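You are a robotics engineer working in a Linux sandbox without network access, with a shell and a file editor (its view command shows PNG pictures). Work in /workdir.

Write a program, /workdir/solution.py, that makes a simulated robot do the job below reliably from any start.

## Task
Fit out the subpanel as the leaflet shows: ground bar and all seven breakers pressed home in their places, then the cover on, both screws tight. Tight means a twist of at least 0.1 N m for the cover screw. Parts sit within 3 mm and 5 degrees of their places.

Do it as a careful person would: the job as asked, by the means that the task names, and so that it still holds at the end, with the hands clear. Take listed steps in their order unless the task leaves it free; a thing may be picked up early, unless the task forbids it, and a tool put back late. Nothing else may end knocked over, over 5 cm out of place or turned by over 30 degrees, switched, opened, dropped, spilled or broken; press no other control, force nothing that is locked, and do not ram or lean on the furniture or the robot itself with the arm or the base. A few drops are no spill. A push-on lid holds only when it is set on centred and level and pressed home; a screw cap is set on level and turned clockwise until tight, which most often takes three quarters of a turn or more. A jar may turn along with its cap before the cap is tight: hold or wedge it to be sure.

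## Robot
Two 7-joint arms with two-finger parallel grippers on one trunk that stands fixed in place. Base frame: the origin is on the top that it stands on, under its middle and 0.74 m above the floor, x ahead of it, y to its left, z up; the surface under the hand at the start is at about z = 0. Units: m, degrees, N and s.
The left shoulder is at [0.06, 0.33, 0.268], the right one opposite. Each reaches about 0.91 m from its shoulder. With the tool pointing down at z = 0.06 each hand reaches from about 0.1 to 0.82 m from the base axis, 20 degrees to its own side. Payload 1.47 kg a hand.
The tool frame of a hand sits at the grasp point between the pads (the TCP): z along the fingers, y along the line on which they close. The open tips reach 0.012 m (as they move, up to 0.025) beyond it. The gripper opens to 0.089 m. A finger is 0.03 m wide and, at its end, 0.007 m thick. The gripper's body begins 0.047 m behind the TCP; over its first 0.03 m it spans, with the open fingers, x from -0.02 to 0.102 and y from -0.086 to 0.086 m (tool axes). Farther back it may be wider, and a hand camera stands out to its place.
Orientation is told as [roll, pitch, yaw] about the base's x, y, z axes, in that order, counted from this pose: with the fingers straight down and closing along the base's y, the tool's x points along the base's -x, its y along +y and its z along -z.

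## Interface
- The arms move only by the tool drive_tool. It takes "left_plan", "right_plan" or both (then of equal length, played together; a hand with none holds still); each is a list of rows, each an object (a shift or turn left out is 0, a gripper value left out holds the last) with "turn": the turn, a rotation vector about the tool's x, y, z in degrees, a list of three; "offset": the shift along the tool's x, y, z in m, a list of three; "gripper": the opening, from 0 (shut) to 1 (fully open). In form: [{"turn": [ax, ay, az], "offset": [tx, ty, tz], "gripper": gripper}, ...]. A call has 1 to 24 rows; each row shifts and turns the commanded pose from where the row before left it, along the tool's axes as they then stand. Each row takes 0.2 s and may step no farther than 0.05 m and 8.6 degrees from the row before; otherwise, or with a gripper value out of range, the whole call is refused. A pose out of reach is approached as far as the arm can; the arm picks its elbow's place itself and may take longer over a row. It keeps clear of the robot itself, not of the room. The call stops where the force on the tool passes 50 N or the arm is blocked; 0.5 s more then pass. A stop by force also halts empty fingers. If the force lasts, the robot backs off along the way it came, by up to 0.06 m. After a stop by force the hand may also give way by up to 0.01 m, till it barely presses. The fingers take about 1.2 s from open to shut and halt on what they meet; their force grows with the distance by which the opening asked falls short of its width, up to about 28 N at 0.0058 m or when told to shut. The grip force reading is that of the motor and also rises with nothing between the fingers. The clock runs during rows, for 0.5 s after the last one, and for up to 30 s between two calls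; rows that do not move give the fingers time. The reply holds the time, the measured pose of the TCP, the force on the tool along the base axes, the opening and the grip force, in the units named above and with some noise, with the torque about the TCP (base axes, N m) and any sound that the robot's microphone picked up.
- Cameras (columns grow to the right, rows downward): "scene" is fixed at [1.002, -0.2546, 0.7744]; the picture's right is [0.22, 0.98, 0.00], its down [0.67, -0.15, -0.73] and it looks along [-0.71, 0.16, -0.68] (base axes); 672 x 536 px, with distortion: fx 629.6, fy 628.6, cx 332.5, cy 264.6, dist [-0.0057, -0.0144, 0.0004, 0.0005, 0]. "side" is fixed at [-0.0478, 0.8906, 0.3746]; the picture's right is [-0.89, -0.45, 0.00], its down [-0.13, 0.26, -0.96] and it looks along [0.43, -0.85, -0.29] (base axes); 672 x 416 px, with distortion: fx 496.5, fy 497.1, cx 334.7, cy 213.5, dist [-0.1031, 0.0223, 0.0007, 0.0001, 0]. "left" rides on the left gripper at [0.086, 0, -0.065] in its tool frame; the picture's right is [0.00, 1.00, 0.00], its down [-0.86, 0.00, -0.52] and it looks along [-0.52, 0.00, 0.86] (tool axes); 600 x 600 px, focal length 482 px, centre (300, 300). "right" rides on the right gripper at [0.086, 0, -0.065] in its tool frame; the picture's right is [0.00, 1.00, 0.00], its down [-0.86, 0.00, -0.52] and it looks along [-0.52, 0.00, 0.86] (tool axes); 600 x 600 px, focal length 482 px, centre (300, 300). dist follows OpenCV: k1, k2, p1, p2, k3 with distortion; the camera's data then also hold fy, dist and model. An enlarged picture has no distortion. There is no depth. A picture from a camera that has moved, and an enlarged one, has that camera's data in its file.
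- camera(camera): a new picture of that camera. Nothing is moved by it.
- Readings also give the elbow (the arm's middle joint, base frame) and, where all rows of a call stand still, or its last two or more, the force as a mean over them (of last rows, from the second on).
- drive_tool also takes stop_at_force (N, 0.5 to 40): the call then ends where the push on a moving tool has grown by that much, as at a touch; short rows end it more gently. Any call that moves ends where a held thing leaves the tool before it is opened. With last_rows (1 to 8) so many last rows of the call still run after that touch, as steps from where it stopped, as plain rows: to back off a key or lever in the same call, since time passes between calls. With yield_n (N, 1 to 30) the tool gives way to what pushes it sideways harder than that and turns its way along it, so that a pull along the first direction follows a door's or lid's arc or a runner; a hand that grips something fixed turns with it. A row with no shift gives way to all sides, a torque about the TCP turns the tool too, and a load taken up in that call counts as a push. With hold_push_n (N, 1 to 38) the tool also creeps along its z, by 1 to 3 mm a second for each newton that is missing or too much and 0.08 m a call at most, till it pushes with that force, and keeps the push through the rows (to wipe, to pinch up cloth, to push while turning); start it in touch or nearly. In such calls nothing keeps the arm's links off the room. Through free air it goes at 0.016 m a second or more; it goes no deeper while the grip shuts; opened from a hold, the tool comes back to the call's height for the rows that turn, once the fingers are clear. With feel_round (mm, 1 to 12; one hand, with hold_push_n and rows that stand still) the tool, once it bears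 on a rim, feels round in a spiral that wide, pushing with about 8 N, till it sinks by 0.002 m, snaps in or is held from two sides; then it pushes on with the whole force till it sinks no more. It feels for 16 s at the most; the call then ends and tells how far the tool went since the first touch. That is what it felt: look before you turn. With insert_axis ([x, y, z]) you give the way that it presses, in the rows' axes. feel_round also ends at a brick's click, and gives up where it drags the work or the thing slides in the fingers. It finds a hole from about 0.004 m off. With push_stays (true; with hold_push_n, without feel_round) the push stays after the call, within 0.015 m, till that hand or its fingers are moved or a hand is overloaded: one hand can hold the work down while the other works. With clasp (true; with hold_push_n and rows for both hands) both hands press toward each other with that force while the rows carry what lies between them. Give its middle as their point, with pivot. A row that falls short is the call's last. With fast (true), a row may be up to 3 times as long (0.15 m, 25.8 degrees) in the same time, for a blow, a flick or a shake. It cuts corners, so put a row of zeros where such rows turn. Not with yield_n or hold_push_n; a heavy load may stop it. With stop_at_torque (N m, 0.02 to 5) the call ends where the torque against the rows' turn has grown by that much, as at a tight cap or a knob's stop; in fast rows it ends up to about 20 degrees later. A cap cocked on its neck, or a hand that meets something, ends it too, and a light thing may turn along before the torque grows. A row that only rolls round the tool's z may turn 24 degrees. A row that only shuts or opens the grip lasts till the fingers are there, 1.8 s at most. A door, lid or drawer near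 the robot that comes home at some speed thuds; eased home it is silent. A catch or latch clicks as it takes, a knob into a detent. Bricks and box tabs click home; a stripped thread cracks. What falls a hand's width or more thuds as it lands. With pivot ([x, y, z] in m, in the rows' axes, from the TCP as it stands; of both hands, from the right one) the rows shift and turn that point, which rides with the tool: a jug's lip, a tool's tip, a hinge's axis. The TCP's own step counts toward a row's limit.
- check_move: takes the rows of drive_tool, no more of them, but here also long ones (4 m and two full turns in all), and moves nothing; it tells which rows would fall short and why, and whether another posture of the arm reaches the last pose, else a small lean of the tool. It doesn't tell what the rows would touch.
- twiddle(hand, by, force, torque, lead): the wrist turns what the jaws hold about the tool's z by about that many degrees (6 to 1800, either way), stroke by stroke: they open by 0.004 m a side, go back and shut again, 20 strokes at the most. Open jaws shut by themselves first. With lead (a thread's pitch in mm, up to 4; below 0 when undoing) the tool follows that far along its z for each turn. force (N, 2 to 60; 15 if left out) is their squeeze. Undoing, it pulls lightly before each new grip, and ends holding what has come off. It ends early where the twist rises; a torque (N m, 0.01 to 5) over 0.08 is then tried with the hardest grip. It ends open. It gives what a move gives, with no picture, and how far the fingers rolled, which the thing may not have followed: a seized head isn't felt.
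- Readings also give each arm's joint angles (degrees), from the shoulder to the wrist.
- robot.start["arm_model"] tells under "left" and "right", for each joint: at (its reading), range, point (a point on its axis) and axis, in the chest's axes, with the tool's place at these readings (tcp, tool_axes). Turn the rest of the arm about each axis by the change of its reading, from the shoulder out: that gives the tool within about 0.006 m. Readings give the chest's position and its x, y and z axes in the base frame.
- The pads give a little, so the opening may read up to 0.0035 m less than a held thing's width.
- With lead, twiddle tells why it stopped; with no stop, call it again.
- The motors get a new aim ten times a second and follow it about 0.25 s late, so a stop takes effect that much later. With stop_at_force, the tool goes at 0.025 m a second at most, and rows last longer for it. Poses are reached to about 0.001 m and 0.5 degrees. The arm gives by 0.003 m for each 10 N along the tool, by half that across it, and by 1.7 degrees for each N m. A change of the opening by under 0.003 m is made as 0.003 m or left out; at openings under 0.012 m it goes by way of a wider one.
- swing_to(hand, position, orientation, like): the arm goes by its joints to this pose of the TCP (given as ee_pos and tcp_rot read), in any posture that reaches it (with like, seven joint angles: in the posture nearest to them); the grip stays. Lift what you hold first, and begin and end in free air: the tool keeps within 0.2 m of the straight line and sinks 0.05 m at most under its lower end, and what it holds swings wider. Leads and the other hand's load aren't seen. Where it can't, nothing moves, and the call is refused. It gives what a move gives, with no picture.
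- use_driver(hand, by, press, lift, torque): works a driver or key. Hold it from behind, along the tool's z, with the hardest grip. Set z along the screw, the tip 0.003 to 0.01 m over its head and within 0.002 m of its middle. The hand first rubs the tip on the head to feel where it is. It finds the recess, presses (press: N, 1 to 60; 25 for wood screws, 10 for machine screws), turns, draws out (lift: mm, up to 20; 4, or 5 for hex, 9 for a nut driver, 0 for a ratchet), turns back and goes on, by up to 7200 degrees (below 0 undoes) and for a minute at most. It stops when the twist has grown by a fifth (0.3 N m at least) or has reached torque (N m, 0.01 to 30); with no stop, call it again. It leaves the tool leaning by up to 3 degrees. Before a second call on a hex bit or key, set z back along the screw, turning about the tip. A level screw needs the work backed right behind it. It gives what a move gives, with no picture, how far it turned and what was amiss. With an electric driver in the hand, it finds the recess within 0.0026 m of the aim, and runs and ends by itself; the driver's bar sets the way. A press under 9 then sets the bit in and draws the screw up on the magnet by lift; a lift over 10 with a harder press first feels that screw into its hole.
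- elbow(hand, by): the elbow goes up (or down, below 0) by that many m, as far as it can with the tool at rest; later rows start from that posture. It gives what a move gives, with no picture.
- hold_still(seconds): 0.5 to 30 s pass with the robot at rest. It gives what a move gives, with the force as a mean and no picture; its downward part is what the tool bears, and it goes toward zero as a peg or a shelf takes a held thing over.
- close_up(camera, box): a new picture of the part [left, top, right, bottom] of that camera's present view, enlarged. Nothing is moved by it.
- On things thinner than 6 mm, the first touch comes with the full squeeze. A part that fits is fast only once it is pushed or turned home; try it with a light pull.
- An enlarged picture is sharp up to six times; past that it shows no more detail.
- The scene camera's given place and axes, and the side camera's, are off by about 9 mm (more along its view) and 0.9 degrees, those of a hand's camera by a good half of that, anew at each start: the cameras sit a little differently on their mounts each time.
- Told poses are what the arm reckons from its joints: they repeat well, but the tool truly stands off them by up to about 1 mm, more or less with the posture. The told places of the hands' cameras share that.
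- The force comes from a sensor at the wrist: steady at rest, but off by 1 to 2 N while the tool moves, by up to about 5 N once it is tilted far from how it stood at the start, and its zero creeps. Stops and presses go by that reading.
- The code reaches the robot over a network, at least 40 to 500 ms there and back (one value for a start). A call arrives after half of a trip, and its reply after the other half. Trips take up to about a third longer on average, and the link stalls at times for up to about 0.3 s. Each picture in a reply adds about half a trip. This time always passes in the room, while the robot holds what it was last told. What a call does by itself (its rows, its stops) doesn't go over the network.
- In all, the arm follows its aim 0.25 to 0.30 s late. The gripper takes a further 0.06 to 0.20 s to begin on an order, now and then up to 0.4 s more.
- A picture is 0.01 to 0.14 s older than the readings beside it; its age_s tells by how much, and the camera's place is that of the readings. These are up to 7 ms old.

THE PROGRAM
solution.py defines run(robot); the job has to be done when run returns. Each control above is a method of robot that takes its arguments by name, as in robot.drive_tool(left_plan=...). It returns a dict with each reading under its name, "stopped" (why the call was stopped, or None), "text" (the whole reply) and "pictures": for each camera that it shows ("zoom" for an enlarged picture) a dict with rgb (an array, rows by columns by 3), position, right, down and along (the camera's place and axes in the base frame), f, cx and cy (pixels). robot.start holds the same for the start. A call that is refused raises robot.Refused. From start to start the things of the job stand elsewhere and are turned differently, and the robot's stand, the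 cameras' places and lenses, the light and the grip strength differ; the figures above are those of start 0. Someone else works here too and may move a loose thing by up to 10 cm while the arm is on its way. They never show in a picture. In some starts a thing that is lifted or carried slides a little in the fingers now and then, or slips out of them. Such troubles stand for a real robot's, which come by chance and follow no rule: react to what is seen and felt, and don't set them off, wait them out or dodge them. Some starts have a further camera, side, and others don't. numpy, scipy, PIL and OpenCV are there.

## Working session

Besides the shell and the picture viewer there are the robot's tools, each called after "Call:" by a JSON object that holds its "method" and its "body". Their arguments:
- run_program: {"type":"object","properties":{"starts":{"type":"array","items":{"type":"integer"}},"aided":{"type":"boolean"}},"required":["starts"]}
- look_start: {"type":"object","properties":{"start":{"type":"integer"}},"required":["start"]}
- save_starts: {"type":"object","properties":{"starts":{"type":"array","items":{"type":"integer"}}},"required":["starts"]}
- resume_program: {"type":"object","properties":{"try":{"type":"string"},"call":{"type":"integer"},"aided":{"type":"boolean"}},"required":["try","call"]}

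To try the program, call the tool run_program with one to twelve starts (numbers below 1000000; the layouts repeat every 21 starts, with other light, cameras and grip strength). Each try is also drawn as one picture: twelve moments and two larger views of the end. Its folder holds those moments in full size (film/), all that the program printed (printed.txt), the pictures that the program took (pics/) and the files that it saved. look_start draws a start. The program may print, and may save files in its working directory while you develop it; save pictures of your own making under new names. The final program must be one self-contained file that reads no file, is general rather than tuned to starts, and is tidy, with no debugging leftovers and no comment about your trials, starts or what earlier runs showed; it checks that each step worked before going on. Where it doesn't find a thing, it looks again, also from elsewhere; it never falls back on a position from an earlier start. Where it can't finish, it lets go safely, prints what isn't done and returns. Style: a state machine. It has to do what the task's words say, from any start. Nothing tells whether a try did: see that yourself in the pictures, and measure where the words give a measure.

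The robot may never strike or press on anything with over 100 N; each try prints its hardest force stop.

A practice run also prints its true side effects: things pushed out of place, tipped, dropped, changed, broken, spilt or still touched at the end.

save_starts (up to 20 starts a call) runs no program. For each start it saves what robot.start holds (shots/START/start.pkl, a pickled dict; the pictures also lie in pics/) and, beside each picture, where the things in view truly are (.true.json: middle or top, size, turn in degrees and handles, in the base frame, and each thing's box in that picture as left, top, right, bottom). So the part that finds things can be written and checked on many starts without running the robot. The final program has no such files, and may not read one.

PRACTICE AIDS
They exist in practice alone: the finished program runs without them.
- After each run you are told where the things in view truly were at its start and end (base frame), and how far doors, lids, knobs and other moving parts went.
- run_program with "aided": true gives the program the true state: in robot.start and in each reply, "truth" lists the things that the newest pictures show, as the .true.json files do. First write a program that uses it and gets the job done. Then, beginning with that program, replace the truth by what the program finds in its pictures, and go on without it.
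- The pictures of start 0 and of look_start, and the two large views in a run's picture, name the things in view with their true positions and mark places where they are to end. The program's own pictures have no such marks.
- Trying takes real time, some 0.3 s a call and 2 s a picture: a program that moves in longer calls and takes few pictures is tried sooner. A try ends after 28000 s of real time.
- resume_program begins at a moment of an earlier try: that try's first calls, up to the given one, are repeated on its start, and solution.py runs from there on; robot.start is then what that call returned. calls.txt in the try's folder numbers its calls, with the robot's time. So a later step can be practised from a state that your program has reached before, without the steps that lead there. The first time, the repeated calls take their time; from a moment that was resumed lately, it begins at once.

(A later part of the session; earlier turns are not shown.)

```bash
cd /workdir/dev/src; cat 48_grasps.py 50_hand.py 56_worker.py
```

```text
# ------------------------------------------------------------------------------------------------
# The ways to hold each part
# ------------------------------------------------------------------------------------------------

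class Grasp(NamedTuple):
    G: np.ndarray           # the tool's pose in the thing's frame
    width: float
    cost: float = 0.0
    play: float = 0.014     # by how much the fingers open beyond the width
    slack: float = 0.004    # by how much a good hold may differ from the width

    @property
    def opening(self):
        return min(self.width + self.play, OPEN)


def pinches(closing, width, centre, approaches, depths, cost=0.0, aside=0.0):
    """Grasps across an axis, in mm and degrees, with the camera on either side.

    The `approaches` are turns about that axis, counted from straight down (from y, if it is z).
    The tips end `depths` past the centre and `aside` from it. A shallower hold costs more.
    """
    y, first = np.eye(3)["xyz".index(closing)], np.array((0, 1, 0) if closing == "z" else (0, 0, -1))
    grasps = []
    for angle, depth in itertools.product(approaches, depths):
        z = turn(closing, angle)[:3, :3] @ first
        x = np.cross(y, z)
        G = pose(np.array([x, y, z]).T, (np.array(centre) + depth * z + aside * x) * MM - tip_reach(width * MM) * z)
        grasps += [Grasp(G @ turn("z", way), width * MM, cost + 0.3 * depths.index(depth)) for way in (0, 180)]
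    return grasps


def breaker_grasps(shape):
    """Final: by the ends of the cap, tips on the shoulders and clear of the slot before."""
    thickness = np.ptp(shape.bounds[:, 1]) / MM
    final = pinches("x", 40, (0, -3.5, 45.2), [0], [0])
    sideways = [angle + lean for angle in (90, 270) for lean in (0, -15, 15, -30, 30, -45, 45)]
    upright = [angle + lean for angle in (0, 180) for lean in (0, -15, 15, -30, 30)]
    others = (pinches("x", 74, (0, 0, 23), [0, 180] + sideways, [2, -3, -thickness / 4 - 2])
              + pinches("y", thickness, (0, 0, 23), range(0, 360, 30), [0, -10])
              + pinches("z", 59.8, (14, 0, 29.9), [0, 180], [2, -3], 1.0)
              + [grasp for x in (-37, 37) for grasp in pinches("z", 45, (x, 0, 22.5), upright, [2, -3], 2.0)])
    return final, others


def low_pinches(lying, place, yaws, width, cost, slack=0.004):
    """Grasps for a tight spot: the lowest corners of the leaning fingers take a lying thing at `place` (mm)."""
    grasps = []
    for yaw, (lean, aside), way in itertools.product(yaws, ((0, 5), (15, 6), (30, 2.5), (44, 0)), (0, 180)):
        T = (shift(place[0] * MM, place[1] * MM, 1.2 * MM) @ turn("z", yaw) @ shift(x=aside * MM) @ turn("y", lean)
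             @ shift(x=-15 * MM, z=tip_reach(width * MM)) @ turn("z", way) @ DOWN)
        grasps.append(Grasp(inverse(lying) @ T, width * MM, cost, slack=slack))
    return grasps


def bar_grasps(shape):
    """Final: by its top alone, since the fingers are too thick to follow it down beside the panel's wall."""
    final = pinches("x", 12, (0, 0, 8.5), [0], [0])
    others = pinches("x", 12, (0, 0, 8), [90, 270], [-33], 1.0) + pinches("z", 16, (0, 0, 8), [0, 180], [-33], 1.0)
    for y in (0, -20, 20, -38, 38):
        others += pinches("x", 12, (0, y, 8), [0, 180], [6], abs(y) / 70)
        others += pinches("z", 16, (0, y, 8), [90, 270], [4.3], abs(y) / 70)
    for (up, width), end in itertools.product((("+z", 12), ("-z", 12), ("+x", 16), ("-x", 16)), (-1, 1)):
        others += low_pinches(shape.resting(up), (0, 47 * end), [90 * end], width, 3.0)
    return final, others


def screw_grasps(shape):
    """It is picked by the head with the shank standing out, taken by the shank, then by the head from behind.

    All three close the same way, since a head that is taken askew stays askew.
    """
    final = pinches("y", 10.5, (0, 0, 15), [0], [0])
    others = pinches("y", 5.2, (0, 0, 10), [180], [0])
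    for lean in (0, 10, 20):
        others += pinches("y", 10.5, (0, 0, 22), [-81.3 - lean], [4.5, 3.6, 2.7], lean / 20, -10.5)
    lying = shape.resting("+z")
    for place, yaws, width, cost in (((10, 0), (0, 180), 10.5, 1.0), ((-3, 0), (0, 180), 5.2, 1.5),
                                     ((0, 0), (90, 270), 24, 1.5), ((4, 0), (-25, 25, 155, 205), 18, 3.0)):
        others += low_pinches(lying, place, yaws, width, cost, max(width - 3, 3) * MM)
    return final, others


def driver_grasps():
    """Final: from behind. Before that, across its handle; in a tight spot at a slant, or by its shaft."""
    others = []
    for z, width, cost in ((139, 32, 0.0), (173, 32, 0.0), (70, 6, 2.5)):
        across = (pinches("y", width, (0, 0, z), [-86.4], [16, 9, 5], cost)
                  + pinches("y", width, (0, 0, z), [-71, -101], [4], cost + 0.7)
                  + pinches("y", width, (0, 0, z), [-46, -58, -114, -126], [0.7], cost + 1.0))
        others += [grasp._replace(G=turn("z", roll) @ grasp.G) for grasp in across for roll in (0, -9, 9, -16, 16, 180)]
    return pinches("y", 32, (0, 0, 158), [0], [0]), others


@functools.cache
def makeshift_grasps(kind):
    """For a part that has come to lie in a tight spot: any hold by a good bit of the pads, from any side."""
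    boxes, dice = SHAPES[kind].boxes, np.random.default_rng(0)
    zones = [(0, boxes[0]), (2, boxes[0])] if kind == "bar" else []      # closing axis, and the box that is pinched
    if kind in BREAKERS:
        zones = [(0, boxes[0]), (0, boxes[1]), (1, boxes[0]), (1, boxes[1]), (2, boxes[0]),
                 (2, boxes[1] * [(1, 1, 0), (1, 1, 1)])]
    pad = np.mgrid[-14:15:2, 0:1, -19:0:2].reshape(3, -1).T * MM
    grasps = []
    for axis, box in zones:
        width, rims = box[1, axis] - box[0, axis], box + [[-0.012], [0.012]]
        rims[:, axis] = box[:, axis].mean()
        for grasp in pinches("xyz"[axis], width / MM, (0, 0, 0), dice.uniform(0, 360, 7000 // len(zones)), [0]):
            G = shift(*dice.uniform(*rims)) @ grasp.G
            touched = apply(G, pad + (0, 0, tip_reach(width)))
            touched = touched[((touched > box[0]) & (touched < box[1])).all(1)]
            if len(touched) >= 10:
                lever = np.linalg.norm(touched.mean(0) - boxes[0].mean(0))
                grasps.append(Grasp(G, width, 3 + 40 * lever + 30 / len(touched)))
    return grasps


DRAWN_BACK = np.array([shift(z=-z) for z in (0, 0.012, 0.025, 0.045)])


class Holds:
    """A part's grasps: the `final` ones in which it can be fitted, and the `others`."""

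    def __init__(self, shape, final, others=(), give=0.005):
        own = Solids([(np.eye(4), shape.boxes)])
        self.final, self.give = final, give
        self.others = [grasp for grasp in others
                       if own.gap_to_boxes(grasp.G @ DRAWN_BACK, hand_boxes(grasp.width + 2 * MM)).min() > 0]

    def is_final(self, grasp):
        """Whether this is a final grasp, even if the part has slid out of it by up to `give`."""
        tips = shift(z=tip_reach(grasp.width))
        offsets = [inverse(final.G @ tips) @ grasp.G @ tips for final in self.final]
        return any(np.hypot(*T[:2, 3]) < 7 * MM and -self.give < T[2, 3] < 4 * MM and angle_between(T, np.eye(4)) < 12
                   for T in offsets)


def beside(held, grasps, gap=3 * MM):
    """Those grasps that the other hand can take while one holds, and that let that one draw back."""
    staying = Solids([(held.G, hand_boxes(held.width))])
    leaving = Solids([(held.G @ back, hand_boxes(held.opening)) for back in DRAWN_BACK])
    free = []
    for (width, opening), alike in itertools.groupby(grasps, lambda grasp: (grasp.width, grasp.opening)):
        alike = list(alike)
        poses = np.array([grasp.G for grasp in alike])
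        coming = staying.gap_to_boxes((poses[:, None] @ DRAWN_BACK).reshape(-1, 4, 4), hand_boxes(opening), 2 * gap)
        gaps = np.hstack([coming.reshape(len(alike), -1), leaving.gap_to_boxes(poses, hand_boxes(width), 2 * gap)])
        free += itertools.compress(alike, gaps.min(1) > gap)
    return free


HOLDS = {colour: Holds(SHAPES[colour], *breaker_grasps(SHAPES[colour]), give=0.009) for colour in BREAKERS}
HOLDS["bar"] = Holds(SHAPES["bar"], *bar_grasps(SHAPES["bar"]))
HOLDS["screw"] = Holds(SHAPES["screw"], *screw_grasps(SHAPES["screw"]))
HOLDS["driver"] = Holds(SHAPES["driver"], *driver_grasps(), give=0.008)
HOLDS["cover"] = Holds(SHAPES["cover"], [grasp for lean in (0, -15, 15, -30, 30) for grasp in pinches(
    "x", 13.5, (45, 0, 7.5 + 13 * np.sin(np.radians(abs(lean)))), [lean], [0], abs(lean) / 15)], give=0.009)
# ------------------------------------------------------------------------------------------------
# The robot's controls
# ------------------------------------------------------------------------------------------------

class Setback(Exception):
    """A step did not work as planned; the state machine looks again and tries anew."""


class Refusal(Setback):
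    """The robot has refused a call, and nothing has moved."""


class Link:
    """Calls the robot and keeps its latest readings."""

    def __init__(self, robot):
        self.robot = robot
        self.readings = dict(robot.start)
        self.snaps = 0      # how often something was heard to snap home

    def call(self, control, **arguments):
        try:
            reply = getattr(self.robot, control)(**arguments)
        except self.robot.Refused as refusal:
            raise Refusal(f"{control} was refused: {refusal}") from None
        if "time_s" in reply:
            self.readings = reply
        self.snaps += any(line.startswith("heard") and ("snap" in line or "click" in line) for line in reply["text"].splitlines())
        return reply


def rows_through(poses):
    """The rows for drive_tool that lead from each of these poses to the next."""
    moves = [inverse(a) @ b for a, b in itertools.pairwise(poses)]
    return [{"offset": move[:3, 3].tolist(), "turn": Rotation.from_matrix(move[:3, :3]).as_rotvec(degrees=True).tolist()}
            for move in moves]


class Hand:
    """One arm with its gripper and camera."""

    def __init__(self, link, name):
        self.link, self.name = link, name
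        self.arm = Arm(name, link.robot.start)
        self.mount = CAMERA_MOUNT.copy()

    def reading(self, key):
        return np.array(self.link.readings[f"{self.name}_{key}"], float)

    @property
    def tool(self):
        return shift(*self.reading("ee_pos")) @ turn("xyz", self.reading("tcp_rot")) @ DOWN

    @property
    def q(self):
        return np.radians(self.reading("joint angles"))

    @property
    def opening(self):
        return float(self.reading("opening"))

    def drive(self, rows, **options):
        return self.link.call("drive_tool", **{f"{self.name}_plan": rows}, **options)

    def along(self, poses, **options):
        """Lead the tool through these poses. Gives the reason if the move was stopped."""
        rows = rows_through([self.tool, *poses])
        for first in range(0, len(rows), 24):
            stopped = self.drive(rows[first:first + 24], **options)["stopped"]
            if stopped:
                return stopped
        return None

    def line(self, target, step=0.03, **options):
        here = self.tool
        count = int(max(distance(here, target) / step, angle_between(here, target) / 7.5)) + 1
        return self.along([between(here, target, (k + 1) / count) for k in range(count)], **options)

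    def swing(self, q):
        """Go to a posture by the joints or, if the robot refuses that, lead the tool along the same way."""
        T = self.arm.layout(q[None])[0][0]
        angles = Rotation.from_matrix((T @ DOWN)[:3, :3]).as_euler("xyz", degrees=True)
        try:
            stopped = self.link.call("swing_to", hand=self.name, position=T[:3, 3].tolist(),
                                     orientation=angles.tolist(), like=np.degrees(q).tolist())["stopped"]
        except Refusal:
            stride = int(np.abs(q - self.q).sum()) + 1
            path = self.arm.layout(np.linspace(self.q, q, 16 * stride + 1))[0]
            if "fall short" in self.link.call("check_move", **{f"{self.name}_plan": rows_through(path[::stride])})["text"]:
                raise
            stopped = self.along(path[1:], stop_at_force=20.0)
        if stopped:
            raise Setback(f"the {self.name} arm was stopped on its way: {stopped}")

    def grip(self, opening):
        return self.drive([{"gripper": float(np.clip(opening / OPEN, 0, 1))}])

    def rest(self, seconds=0.5):
        return self.link.call("hold_still", seconds=seconds)

    def in_view(self):
        """Parts of the robot, other than the fingers, that may show in a picture."""
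        return []

    def look(self, at=None, span=None):
        """A picture; with `at` and `span` (m), enlarged round that place."""
        if at is not None:
            local = apply(inverse(self.tool @ self.mount), at)
            focal = self.link.robot.start["pictures"][self.name]["f"]
            half = float(np.clip(focal * span / 2 / local[2], 50, 300))
            middle = np.clip(300 + focal * local[:2] / local[2], half, 600 - half)
            box = np.round(np.r_[middle - half, middle + half]).astype(int).tolist()
            picture = self.link.call("close_up", camera=self.name, box=box)["pictures"]["zoom"]
        else:
            picture = self.link.call("camera", camera=self.name)["pictures"][self.name]
        return Shot(picture, self, self.reading("ee_pos"), self.opening, self.in_view())


# ------------------------------------------------------------------------------------------------
# Handling things
# ------------------------------------------------------------------------------------------------

LEAST_SHARE = {"cover": 0.5, "bar": 0.65}       # of a thing's edges that a close view has to show
SLIDES = [np.eye(4), shift(z=5 * MM), shift(x=5 * MM), shift(x=-5 * MM), shift(z=-5 * MM), shift(z=10 * MM),
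          turn("y", 10), turn("y", -10)]


class Worker(Mover):
    """A hand that closes in on things, holds them and lets them go."""

    def __init__(self, link, name):
        super().__init__(link, name)
        self.way_out = None     # the pose to which it draws back from close quarters
        self.holding_at = 0.0

    @property
    def held(self):
        """The pose of the load."""
        return self.tool @ inverse(self.grasp.G)

    def look_at(self, thing):
        """A picture of the thing, enlarged if the thing is small."""
        return self.look(thing.middle, 0.09) if thing.kind == "screw" else self.look()

    def reach(self, target, within, **options):
        """Move straight, and once more if the arm's friction has left it short. Gives the reason of a stop."""
        stopped = self.line(target, **options)
        if not stopped and distance(self.tool, target) > within:
            stopped = self.line(target, **options)
        return stopped

    def move(self, target, within=3 * MM, **options):
        stopped = self.reach(target, within, **options)
        if stopped or distance(self.tool, target) > 5 * MM:
            raise Setback(f"the {self.name} hand was stopped: {stopped or 'it is out of reach'}")

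    def adjust(self, target, within=0.4 * MM):
        """A small move that should touch nothing."""
        if distance(self.tool, target) > 0.035 or angle_between(self.tool, target) > 20:
            raise Setback(f"the {self.name} hand is too far from where it should be")
        self.move(target, within, stop_at_force=12.0)

    def steady(self, target, points, within):
        """The joints come to rest a little off. Move again until these points of the load are over their places."""
        points = apply(inverse(self.grasp.G), points)
        for _ in range(20):
            if np.abs(apply(self.tool, points) - apply(target, points))[:, :2].max() < within:
                break
            self.line(shift(*self.dice.normal(0, 0.2 * MM, 3)) @ target, stop_at_force=12.0)

    def feel(self, target, force=4.0, step=4 * MM):
        """Go gently towards the target until something is touched. Gives the way that is left."""
        self.reach(target, 0.6 * MM, step=step, stop_at_force=force)
        return distance(self.tool, target)

    def close_in(self, start, target):
        """Go from the start of a straight approach to its end, and remember the way out."""
        self.way_out = self.tool
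        self.adjust(start, 2 * MM)
        self.way_out = start
        if self.feel(target) > 2 * MM:
            raise Setback(f"something is in the way of the {self.name} hand")

    def back_out(self):
        way_out, self.way_out = self.way_out, None
        if way_out is not None:
            self.move(way_out)

    def close_on(self, thing, grasp):
        """Close with full force, but no farther: if the thing slips, the fingers should not catch it by a corner."""
        self.grip(grasp.width - grasp.slack - 3.5 * MM)
        if abs(self.opening - grasp.width) > grasp.slack:
            closed_to = self.opening
            self.grip(grasp.opening)
            raise Setback(f"the {self.name} hand has missed the {thing.name} and closed to {closed_to / MM:.0f} mm")
        self.load, self.grasp, self.holding_at = thing, grasp, self.opening

    def still_holds(self):
        return self.opening > max(self.holding_at - 4 * MM, 2 * MM)

    def let_go(self):
        """Open and draw back. Gives the thing that was held."""
        thing, grasp = self.load, self.grasp
        thing.T = self.held
        self.load = self.grasp = None
        self.grip(grasp.opening)
        self.back_out()
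        return thing

    def locate_load(self, shot):
        """The load's pose by a picture, or None. It is sought farther off only if it is not where it should be."""
        thing, shape = self.load, self.load.shape
        if not self.still_holds():
            raise Setback(f"the {thing.name} has left the {self.name} hand")
        if thing.kind == "screw":       # too little of it shows, unless this hand has it by the head
            return held_screw(shot, self.held) if shot.hand is self and 8 * MM < self.opening < 13 * MM else self.held
        pads, others = self.tool @ shift(z=tip_reach(self.opening) - 5 * MM), [self.world.panel.solid]
        thing.T, share = fit(shape, self.held, [shot], spread(1, 1, 1, 0.6, 1.5, 0.6), pads, NEAR, others)
        needed = max(share + 0.12, 0.55)
        for slide in SLIDES if share < 0.75 else ():
            start = pads @ slide @ inverse(pads) @ self.held
            T, found = fit(shape, start, [shot], spread(3, 1, 3, 0.6, 5, 0.6), pads, WIDE, others)
            if found > needed:
                thing.T, share, needed = T, found, found + 0.03
        if share < LEAST_SHARE.get(thing.kind, 0.6):
            return None
        thing.settle([shot], others)
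        return thing.T

    def measure_grasp(self, viewer=None):
        """See, by its own camera or the viewer's, how the load sits in the fingers. Gives the picture if it does show that."""
        self.load.T = self.held
        shot = (viewer or self).look_at(self.load)
        T = self.locate_load(shot)
        if T is None:
            return None
        self.grasp = self.grasp._replace(G=inverse(T) @ self.tool)
        return shot

    def press(self, until):
        """Push along the tool, harder if need be, until that many snaps have been heard. Then ease off."""
        for force in (30.0, 38.0, 38.0):
            self.drive([{}] * 8, hold_push_n=force)
            if self.link.snaps >= until:
                break
        self.drive([{}] * 6, hold_push_n=2.0)
```

```bash
cd /workdir/dev/src; cat 55_mover.py 58_plans.py
```

```text
# ------------------------------------------------------------------------------------------------
# Free postures, and ways between them
# ------------------------------------------------------------------------------------------------

MARGIN = 0.03       # the gap kept from everything on the way


class Mover(Hand):
    """A hand that plans its own way past what stands on the bench and past its partner."""

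    def __init__(self, link, name):
        super().__init__(link, name)
        self.world = self.partner = None
        self.load = self.grasp = None
        self.dice = np.random.default_rng(0)

    def links(self, q):
        centres, radius = self.arm.layout(q[None])[1][0], self.arm.ball_radius
        return np.eye(4), np.stack([centres - 0.9 * radius[:, None], centres + 0.9 * radius[:, None]], 1)

    def body(self, q=None):
        tool = self.tool if q is None else self.arm.layout(q[None])[0][0]
        held = [(tool @ inverse(self.grasp.G), self.load.shape.boxes)] if self.load else []
        return [self.links(self.q if q is None else q), (tool, hand_boxes(self.opening)), *held]

    def in_view(self):
        return [self.links(self.q), *self.partner.body()[:2]]

    def room(self, *more, floor=0.04, without=None):
        """What this arm keeps clear of. Small things may lie anywhere on the bench, hence the floor."""
        shoulder = shift(*self.partner.arm.shoulder[:2]), SHOULDER
        return Solids([*self.world.obstacles(without), shoulder, slab(floor), *more])

    def arm_gap(self, q, room):
        """For each posture, how near the arm's links come to the room or to its own hand."""
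        T, balls = self.arm.layout(q)
        radius = self.arm.ball_radius
        upper = np.einsum("nki,nij->nkj", balls[:, :6] - T[:, None, :3, 3], T[:, :3, :3])
        own = Solids([(np.eye(4), hand_boxes(OPEN)[:-1])]).gap_to_points(upper) - radius[:6] + 0.02
        return np.hstack([room.gap_to_points(balls[:, 3:]) - radius[3:], own]).min(1)

    def hand_gap(self, T, room, opening=None):
        """For each pose of the tool, how near the hand and its load come to the room."""
        gaps = [room.gap_to_boxes(T, hand_boxes(self.opening if opening is None else opening))]
        if self.load:
            gaps.append(room.gap_to_boxes(T @ inverse(self.grasp.G), self.load.shape.boxes))
        return np.hstack(gaps).min(1)

    def clearance(self, q, room):
        return np.minimum(self.arm_gap(q, room), self.hand_gap(self.arm.layout(q)[0], room))

    def postures(self, targets, room, then=None):
        """For each target the easiest posture with the arm clear, and its cost (infinite if there is none).

        With `then`, the arm also has to get from there to these poses.
        """
        swivels = (0, 0.7, -0.7, 1.4, -1.4)
        q = np.vstack([self.arm.seeds(np.asarray(targets), swivel) for swivel in swivels])
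        cost, first = np.zeros(len(q)), None
        for goals in (targets,) if then is None else (targets, then):
            q, reached = self.arm.solve(np.tile(goals, (len(swivels), 1, 1)), q)
            gaps = self.arm_gap(q, room)
            strain = self.arm.strain(q) + 30 * np.maximum(MARGIN - gaps, 0)
            cost = np.maximum(cost, np.where(reached & (gaps > 0.008), strain, np.inf))
            first = q if first is None else first
        cost = (cost + 0.08 * np.linalg.norm(first - self.q, axis=1)).reshape(len(swivels), -1)
        best = cost.argmin(0), np.arange(len(targets))
        return first.reshape(len(swivels), -1, 7)[best], cost[best]

    def route(self, goal, room, shunned):
        """Postures to swing through: the shortest chain of free legs that does not set out for a `shunned` one."""
        ends = np.array([self.q, goal])
        tools = self.arm.layout(ends)[0]
        end_gaps = self.clearance(ends, room)

        def free(a, b):
            q = np.linspace(a, b, int(np.abs(a - b).max() / 0.05) + 3)
            away = np.linalg.norm(self.arm.layout(q)[0][:, None, :3, 3] - tools[:, :3, 3], axis=2)
            needed = np.minimum(end_gaps - 0.3 * np.abs(end_gaps) - 0.002 + 0.2 * away, MARGIN).min(1)
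            return (self.clearance(q, room) >= needed).all()

        if not shunned and free(*ends):
            return [goal]
        drawn_back = [move for T in tools for back in (0.06, 0.15) for move in (T @ shift(z=-back), raised(T, back))]
        stops = self.arm.solve(np.array(drawn_back), np.repeat(ends, 4, axis=0))[0]
        blends = ends[0] + self.dice.random((80, 1)) * (ends[1] - ends[0]) + self.dice.normal(0, 0.35, (80, 7))
        stops = np.vstack([stops, np.clip(blends - (0, 0.4, 0, 0, 0, 0, 0), *(self.arm.limits.T * 0.95))])
        usable = self.arm.strain(stops) < max(self.arm.strain(ends).max() + 1, 5)
        nodes = np.vstack([ends, stops[usable & (self.clearance(stops, room) > min(end_gaps.min(), MARGIN))]])
        length = np.linalg.norm(nodes[:, None] - nodes, axis=2) + 0.5
        for stop in shunned:
            length[0, np.abs(nodes - stop).max(1) < 0.5 * np.abs(ends[0] - stop).max()] = 0
        checked = set()
        while len(checked) < 250:
            before = dijkstra(length, indices=0, return_predecessors=True)[1]
            if before[1] < 0:
                break
            chain = [1]
            while chain[0] != 0:
                chain.insert(0, before[chain[0]])
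            for leg in zip(chain, chain[1:]):
                if leg not in checked:
                    checked.add(leg)
                    if not free(*nodes[list(leg)]):
                        length[leg] = 0
                        break
            else:
                return list(nodes[chain[1:]])
        return None

    def pieces(self, start, end):
        """The stops that cut a leg into pieces that swing_to takes as straight enough."""
        path = np.linspace(start, end, 13)
        points = self.arm.layout(path)[0][:, :3, 3]
        bow = np.linalg.norm(points - np.linspace(points[0], points[-1], 13), axis=1).max()
        if bow > 0.15 or min(points[0, 2], points[-1, 2]) - points[:, 2].min() > 0.035:
            return self.pieces(start, path[6]) + self.pieces(path[6], end)
        return [end]

    def follow(self, leg):
        """Swing along one leg. False if the arm has taken up another posture on the way."""
        for stop in self.pieces(self.q, leg):
            self.swing(stop)
            if np.abs(self.q - stop).max() > 0.7:
                return False
        return True

    def travel(self, goal, meeting=False):
        """Go to a posture. Unless the hands are to meet, the partner makes way if it has to."""
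        target, shunned = self.arm.layout(goal[None])[0][0], []
        crowded = self.clearance(goal[None], Solids(self.partner.body()))[0] < MARGIN
        for _ in range(5):
            if crowded and not meeting:
                self.partner.park()
            chain = self.route(goal, self.room(*self.partner.body()), shunned)
            crowded = not chain
            for leg in chain or ():
                try:
                    if not self.follow(leg):
                        break
                except Refusal:
                    crowded, shunned = True, shunned + [leg]
                    break
            if distance(self.tool, target) < 5 * MM and angle_between(self.tool, target) < 3:
                return
        raise Refusal(f"the {self.name} arm finds no free way")

    def park(self):
        side = np.sign(self.arm.shoulder[1])
        place = shift(0.3, side * 0.55, 0.36) @ turn("z", 180 + side * 40) @ DOWN
        if distance(self.tool, place) > 0.02:
            self.travel(self.postures([place], Solids())[0][0], meeting=True)

    def viewpoint(self, target, away, slants=(0, 15, -15, 31, 45), yaws=range(0, 360, 30), wanted=None):
        """The cost of the best posture from which the camera looks at the target, and that posture.

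        A slant is the camera's angle from the vertical; the first one listed is preferred. The
        more of the `wanted` points are in view, the better.
        """
        choices = list(itertools.product(yaws, slants))
        cameras = np.array([shift(*target) @ turn("z", yaw) @ turn("y", CAMERA_LEAN - slant) @ DOWN
                            @ pose(CAMERA_MOUNT[:3, :3]) @ shift(z=-away) for yaw, slant in choices])
        tools, room = cameras @ inverse(CAMERA_MOUNT), self.room()
        q, cost = self.postures(tools, room)
        cost[self.hand_gap(tools, room, OPEN) < MARGIN / 2] = np.inf
        wanted = target + 0.03 * (CORNERS[::2] - (0.5, 0.5, 0)) if wanted is None else wanted
        for k in np.flatnonzero(np.isfinite(cost)):
            local = apply(inverse(cameras[k]), wanted)
            blockers = Solids(self.world.blockers() + [self.links(q[k]), (tools[k], finger_boxes(OPEN)[:6])])
            seen = (np.abs(local[:, :2]).max(1) < 0.58 * local[:, 2]) & ~blockers.hide(wanted, cameras[k, :3, 3])
            cost[k] += 6 * (1 - seen.mean()) + ((choices[k][1] - slants[0]) / 22) ** 2
        return cost.min(), q[cost.argmin()]


# ------------------------------------------------------------------------------------------------
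# Choosing how to pick a thing up, and where the hands meet to pass it on
# ------------------------------------------------------------------------------------------------

HOVER = 0.06        # how far from a grasp the hand stops for its last look
APPROACH = 0.085    # and how far above a seat


class Plan(NamedTuple):
    cost: float
    hand: Mover
    grasp: Grasp
    posture: np.ndarray
    seat: np.ndarray = None


def cheapest(plans, what):
    best = min(plans, key=lambda plan: plan.cost, default=None)
    if best is None or not np.isfinite(best.cost):
        raise Setback(f"there is no way to {what}")
    return best


def ways_to_seat(hand, step, grasps):
    """Plans that bring a part, held in one of these grasps, to its seat."""
    options = [(grasp, step.seat @ step.entry @ turn("z", yaw)) for grasp in grasps for yaw in step.yaws]
    targets, room = np.array([hand.world.panel.T @ seat @ grasp.G for grasp, seat in options]), hand.room(floor=0)
    postures, strains = hand.postures(raised(targets, APPROACH), room, targets)
    gaps = Solids([hand.world.panel.solid]).gap_to_boxes(targets, hand_boxes(grasps[0].width))[:, 2:].min(1)
    return [Plan(grasp.cost + strain, hand, grasp, q, seat)
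            for (grasp, seat), strain, q, gap in zip(options, strains, postures, gaps) if np.isfinite(strain) and gap > 0]


class Handling:
    """For one step: the grasps in which each hand can fit the part, and those from which it can take one."""

    def __init__(self, step, hands, fitters):
        self.holds, self.finals, self.vices = step.holds or HOLDS[step.kind], {}, {}
        for hand in hands:
            plans = ways_to_seat(hand, step, self.holds.final) if hand in fitters else []
            best = {id(plan.grasp): plan for plan in sorted(plans, key=lambda plan: -plan.cost)}.values()
            self.finals[hand] = [plan.grasp._replace(cost=plan.cost) for plan in best]
            self.vices[hand] = [grasp for grasp in self.holds.others if beside(grasp, self.finals[hand])]

    def onward(self, hand, grasp):
        """The grasps that the partner may take next, and the handovers that are then still to come."""
        finals = beside(grasp, self.finals[hand.partner])
        if finals:
            return finals, 0
        fitter = hand if self.finals[hand] else hand.partner
        return beside(grasp, self.vices[fitter]), 1 if fitter is hand else 2

    def effort(self, hand, grasp):
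        """The cost of all that lies between this grasp and the seat."""
        for final in self.finals[hand]:
            if final.G is grasp.G:
                return final.cost
        grasps, more = self.onward(hand, grasp)
        return grasp.cost + (1.3 * (1 + more) + min(grasp.cost for grasp in grasps) + 0.5 * more if grasps else 8)


def above(T, height):
    """The tool's pose lifted as steeply as it can be with the fingers sliding along what they hold."""
    way = np.array((0, 0, 1)) - T[2, 1] * T[:3, 1]
    return shift(*height * way / np.linalg.norm(way)) @ T


def ways_to_pick(hand, thing, grasps, clutter, handling):
    """Plans for the best of these grasps that the hand can lower onto the thing."""
    room, litter, own = hand.room(floor=-0.05, without=thing), Solids([(np.eye(4), clutter)]), Solids([thing.solid])
    options = []
    for grasp in grasps:
        T = thing.T @ grasp.G
        lean = tilt_of(T @ DOWN)
        if lean > 50 or apply(T, corners_of(finger_boxes(grasp.width)[:4]))[..., 2].min() < 0.6 * MM:
            continue
        way_in = np.array([above(T, height) for height in (1.2 * MM, 0.01, HOVER / 2, HOVER)])
        for narrow in (0.007, 0.0):
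            tried = grasp._replace(play=grasp.play - narrow)
            boxes = hand_boxes(tried.opening)
            gap = room.gap_to_boxes(way_in, boxes, 0.008).min()
            if gap < 1.5 * MM or own.gap_to_boxes(way_in, boxes, 1 * MM).min() < 0:
                break
            tight = 250 * (narrow + 0.008 - gap) + 5 * (litter.gap_to_boxes(T[None], boxes).min() < 1.5 * MM)
            options.append((lean / 20 + tight, tried))
    options = sorted(options, key=lambda option: option[0] + option[1].cost)[:150]
    if not options:
        return []
    targets = np.array([thing.T @ grasp.G for _, grasp in options])
    postures, strains = hand.postures([above(T, HOVER) for T in targets], hand.room(floor=0), targets)
    return [Plan(cost + strain + handling.effort(hand, grasp), hand, grasp, q)
            for (cost, grasp), strain, q in zip(options, strains, postures) if np.isfinite(strain)]


def plan_meeting(giver, taker, grasps):
    """The giver's posture and the taker's plan for passing the load on with one of these grasps."""
    world, dice, count = giver.world, giver.dice, 30000
    giver_room, taker_room = giver.room(), taker.room()
    choice = dice.integers(len(grasps), size=count)
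    places = np.tile(np.eye(4), (count, 1, 1))
    places[:, :3, :3] = Rotation.random(count, dice).as_matrix()
    places[:, :3, 3] = dice.uniform((0.2, -0.3, 0.12), (0.45, 0.3, 0.3), (count, 3))
    gives, takes = places @ giver.grasp.G, places @ np.array([grasp.G for grasp in grasps])[choice]

    # Should the load slip, it had better fall a short way, and onto the bench beside the panel.
    aside = np.abs(apply(inverse(world.panel.T), places[:, :3, 3])[:, 1])
    cost = np.array([grasp.cost for grasp in grasps])[choice] + 5 * places[:, 2, 3] + 2 * ((aside < 0.19) | (aside > 0.42))
    rough = cost.copy()
    for hand, T in ((giver, gives), (taker, takes)):
        wrist = T[:, :3, 3] - 0.25 * T[:, :3, 2]
        rough += 8 * np.linalg.norm(wrist - (0.33, 0.75 * hand.arm.shoulder[1], 0.36), axis=1)
    keep = np.argsort(rough)[:1000]
    gaps = np.minimum(giver.hand_gap(gives[keep], giver_room), taker.hand_gap(takes[keep], taker_room, OPEN))
    keep = keep[gaps > MARGIN / 2][:120]
    gives, takes, back = gives[keep], takes[keep], shift(z=-HOVER)
    giving, giver_strain = giver.postures(gives, giver_room, gives @ back)
    taking, taker_strain = taker.postures(takes @ back, taker_room, takes)
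    cost = cost[keep] + giver_strain + taker_strain
    for k in np.argsort(cost)[:np.isfinite(cost).sum()]:
        closed_in = taker.arm.solve(takes[k:k + 1], taking[k:k + 1])[0]
        if min(taker.arm_gap(closed_in, Solids(giver.body(giving[k])))[0],
               giver.arm_gap(giving[k:k + 1], Solids(taker.body(closed_in[0])))[0]) > MARGIN / 2:
            return giving[k], Plan(cost[k], taker, grasps[choice[keep[k]]], taking[k])
    raise Setback("the hands find no place to meet")


def places_to_set_down(hand):
    """Poses of the tool, with postures above them, that lay the load down in the open; the best first."""
    world, shape, G = hand.world, hand.load.shape, hand.grasp.G
    upright = (turn("z", 180) @ DOWN @ inverse(G))
    upright = shift(*-apply(upright, shape.middle)) @ upright
    upright = raised(upright, -min(apply(upright, corners_of(shape.boxes))[..., 2].min(),
                                   apply(upright @ G, corners_of(finger_boxes(hand.opening)))[..., 2].min()))
    lies = [T for T in (shape.resting(up) for up in shape.ups) if tilt_of(T @ G @ DOWN) < 55]
    lying = min(lies, key=lambda T: tilt_of(T @ G @ DOWN), default=upright)
    low, high = world.work_area()
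    spots = np.mgrid[0.2:0.56:0.03, low[1] + 0.1:high[1] - 0.1:0.03, 0.03:0.04].reshape(3, -1).T
    room = hand.room(floor=-0.2)
    cost = 4 * np.linalg.norm(spots - hand.tool[:3, 3], axis=1) + 60 * np.maximum(0.09 + shape.radius - room.gap_to_points(spots), 0)
    places = []
    while len(places) < 6 and np.isfinite(cost.min()):
        spot = spots[cost.argmin()]
        cost[np.linalg.norm(spots - spot, axis=1) < 0.05] = np.inf
        targets = np.array([shift(*spot[:2]) @ turn("z", yaw) @ lying @ G for yaw in range(0, 360, 30)])
        postures, strains = hand.postures(raised(targets, HOVER + 0.02), room, targets)
        strains[hand.hand_gap(targets, room, hand.grasp.opening) < 0.01] = np.inf
        if np.isfinite(strains.min()):
            places.append((targets[strains.argmin()], postures[strains.argmin()]))
    return places
```

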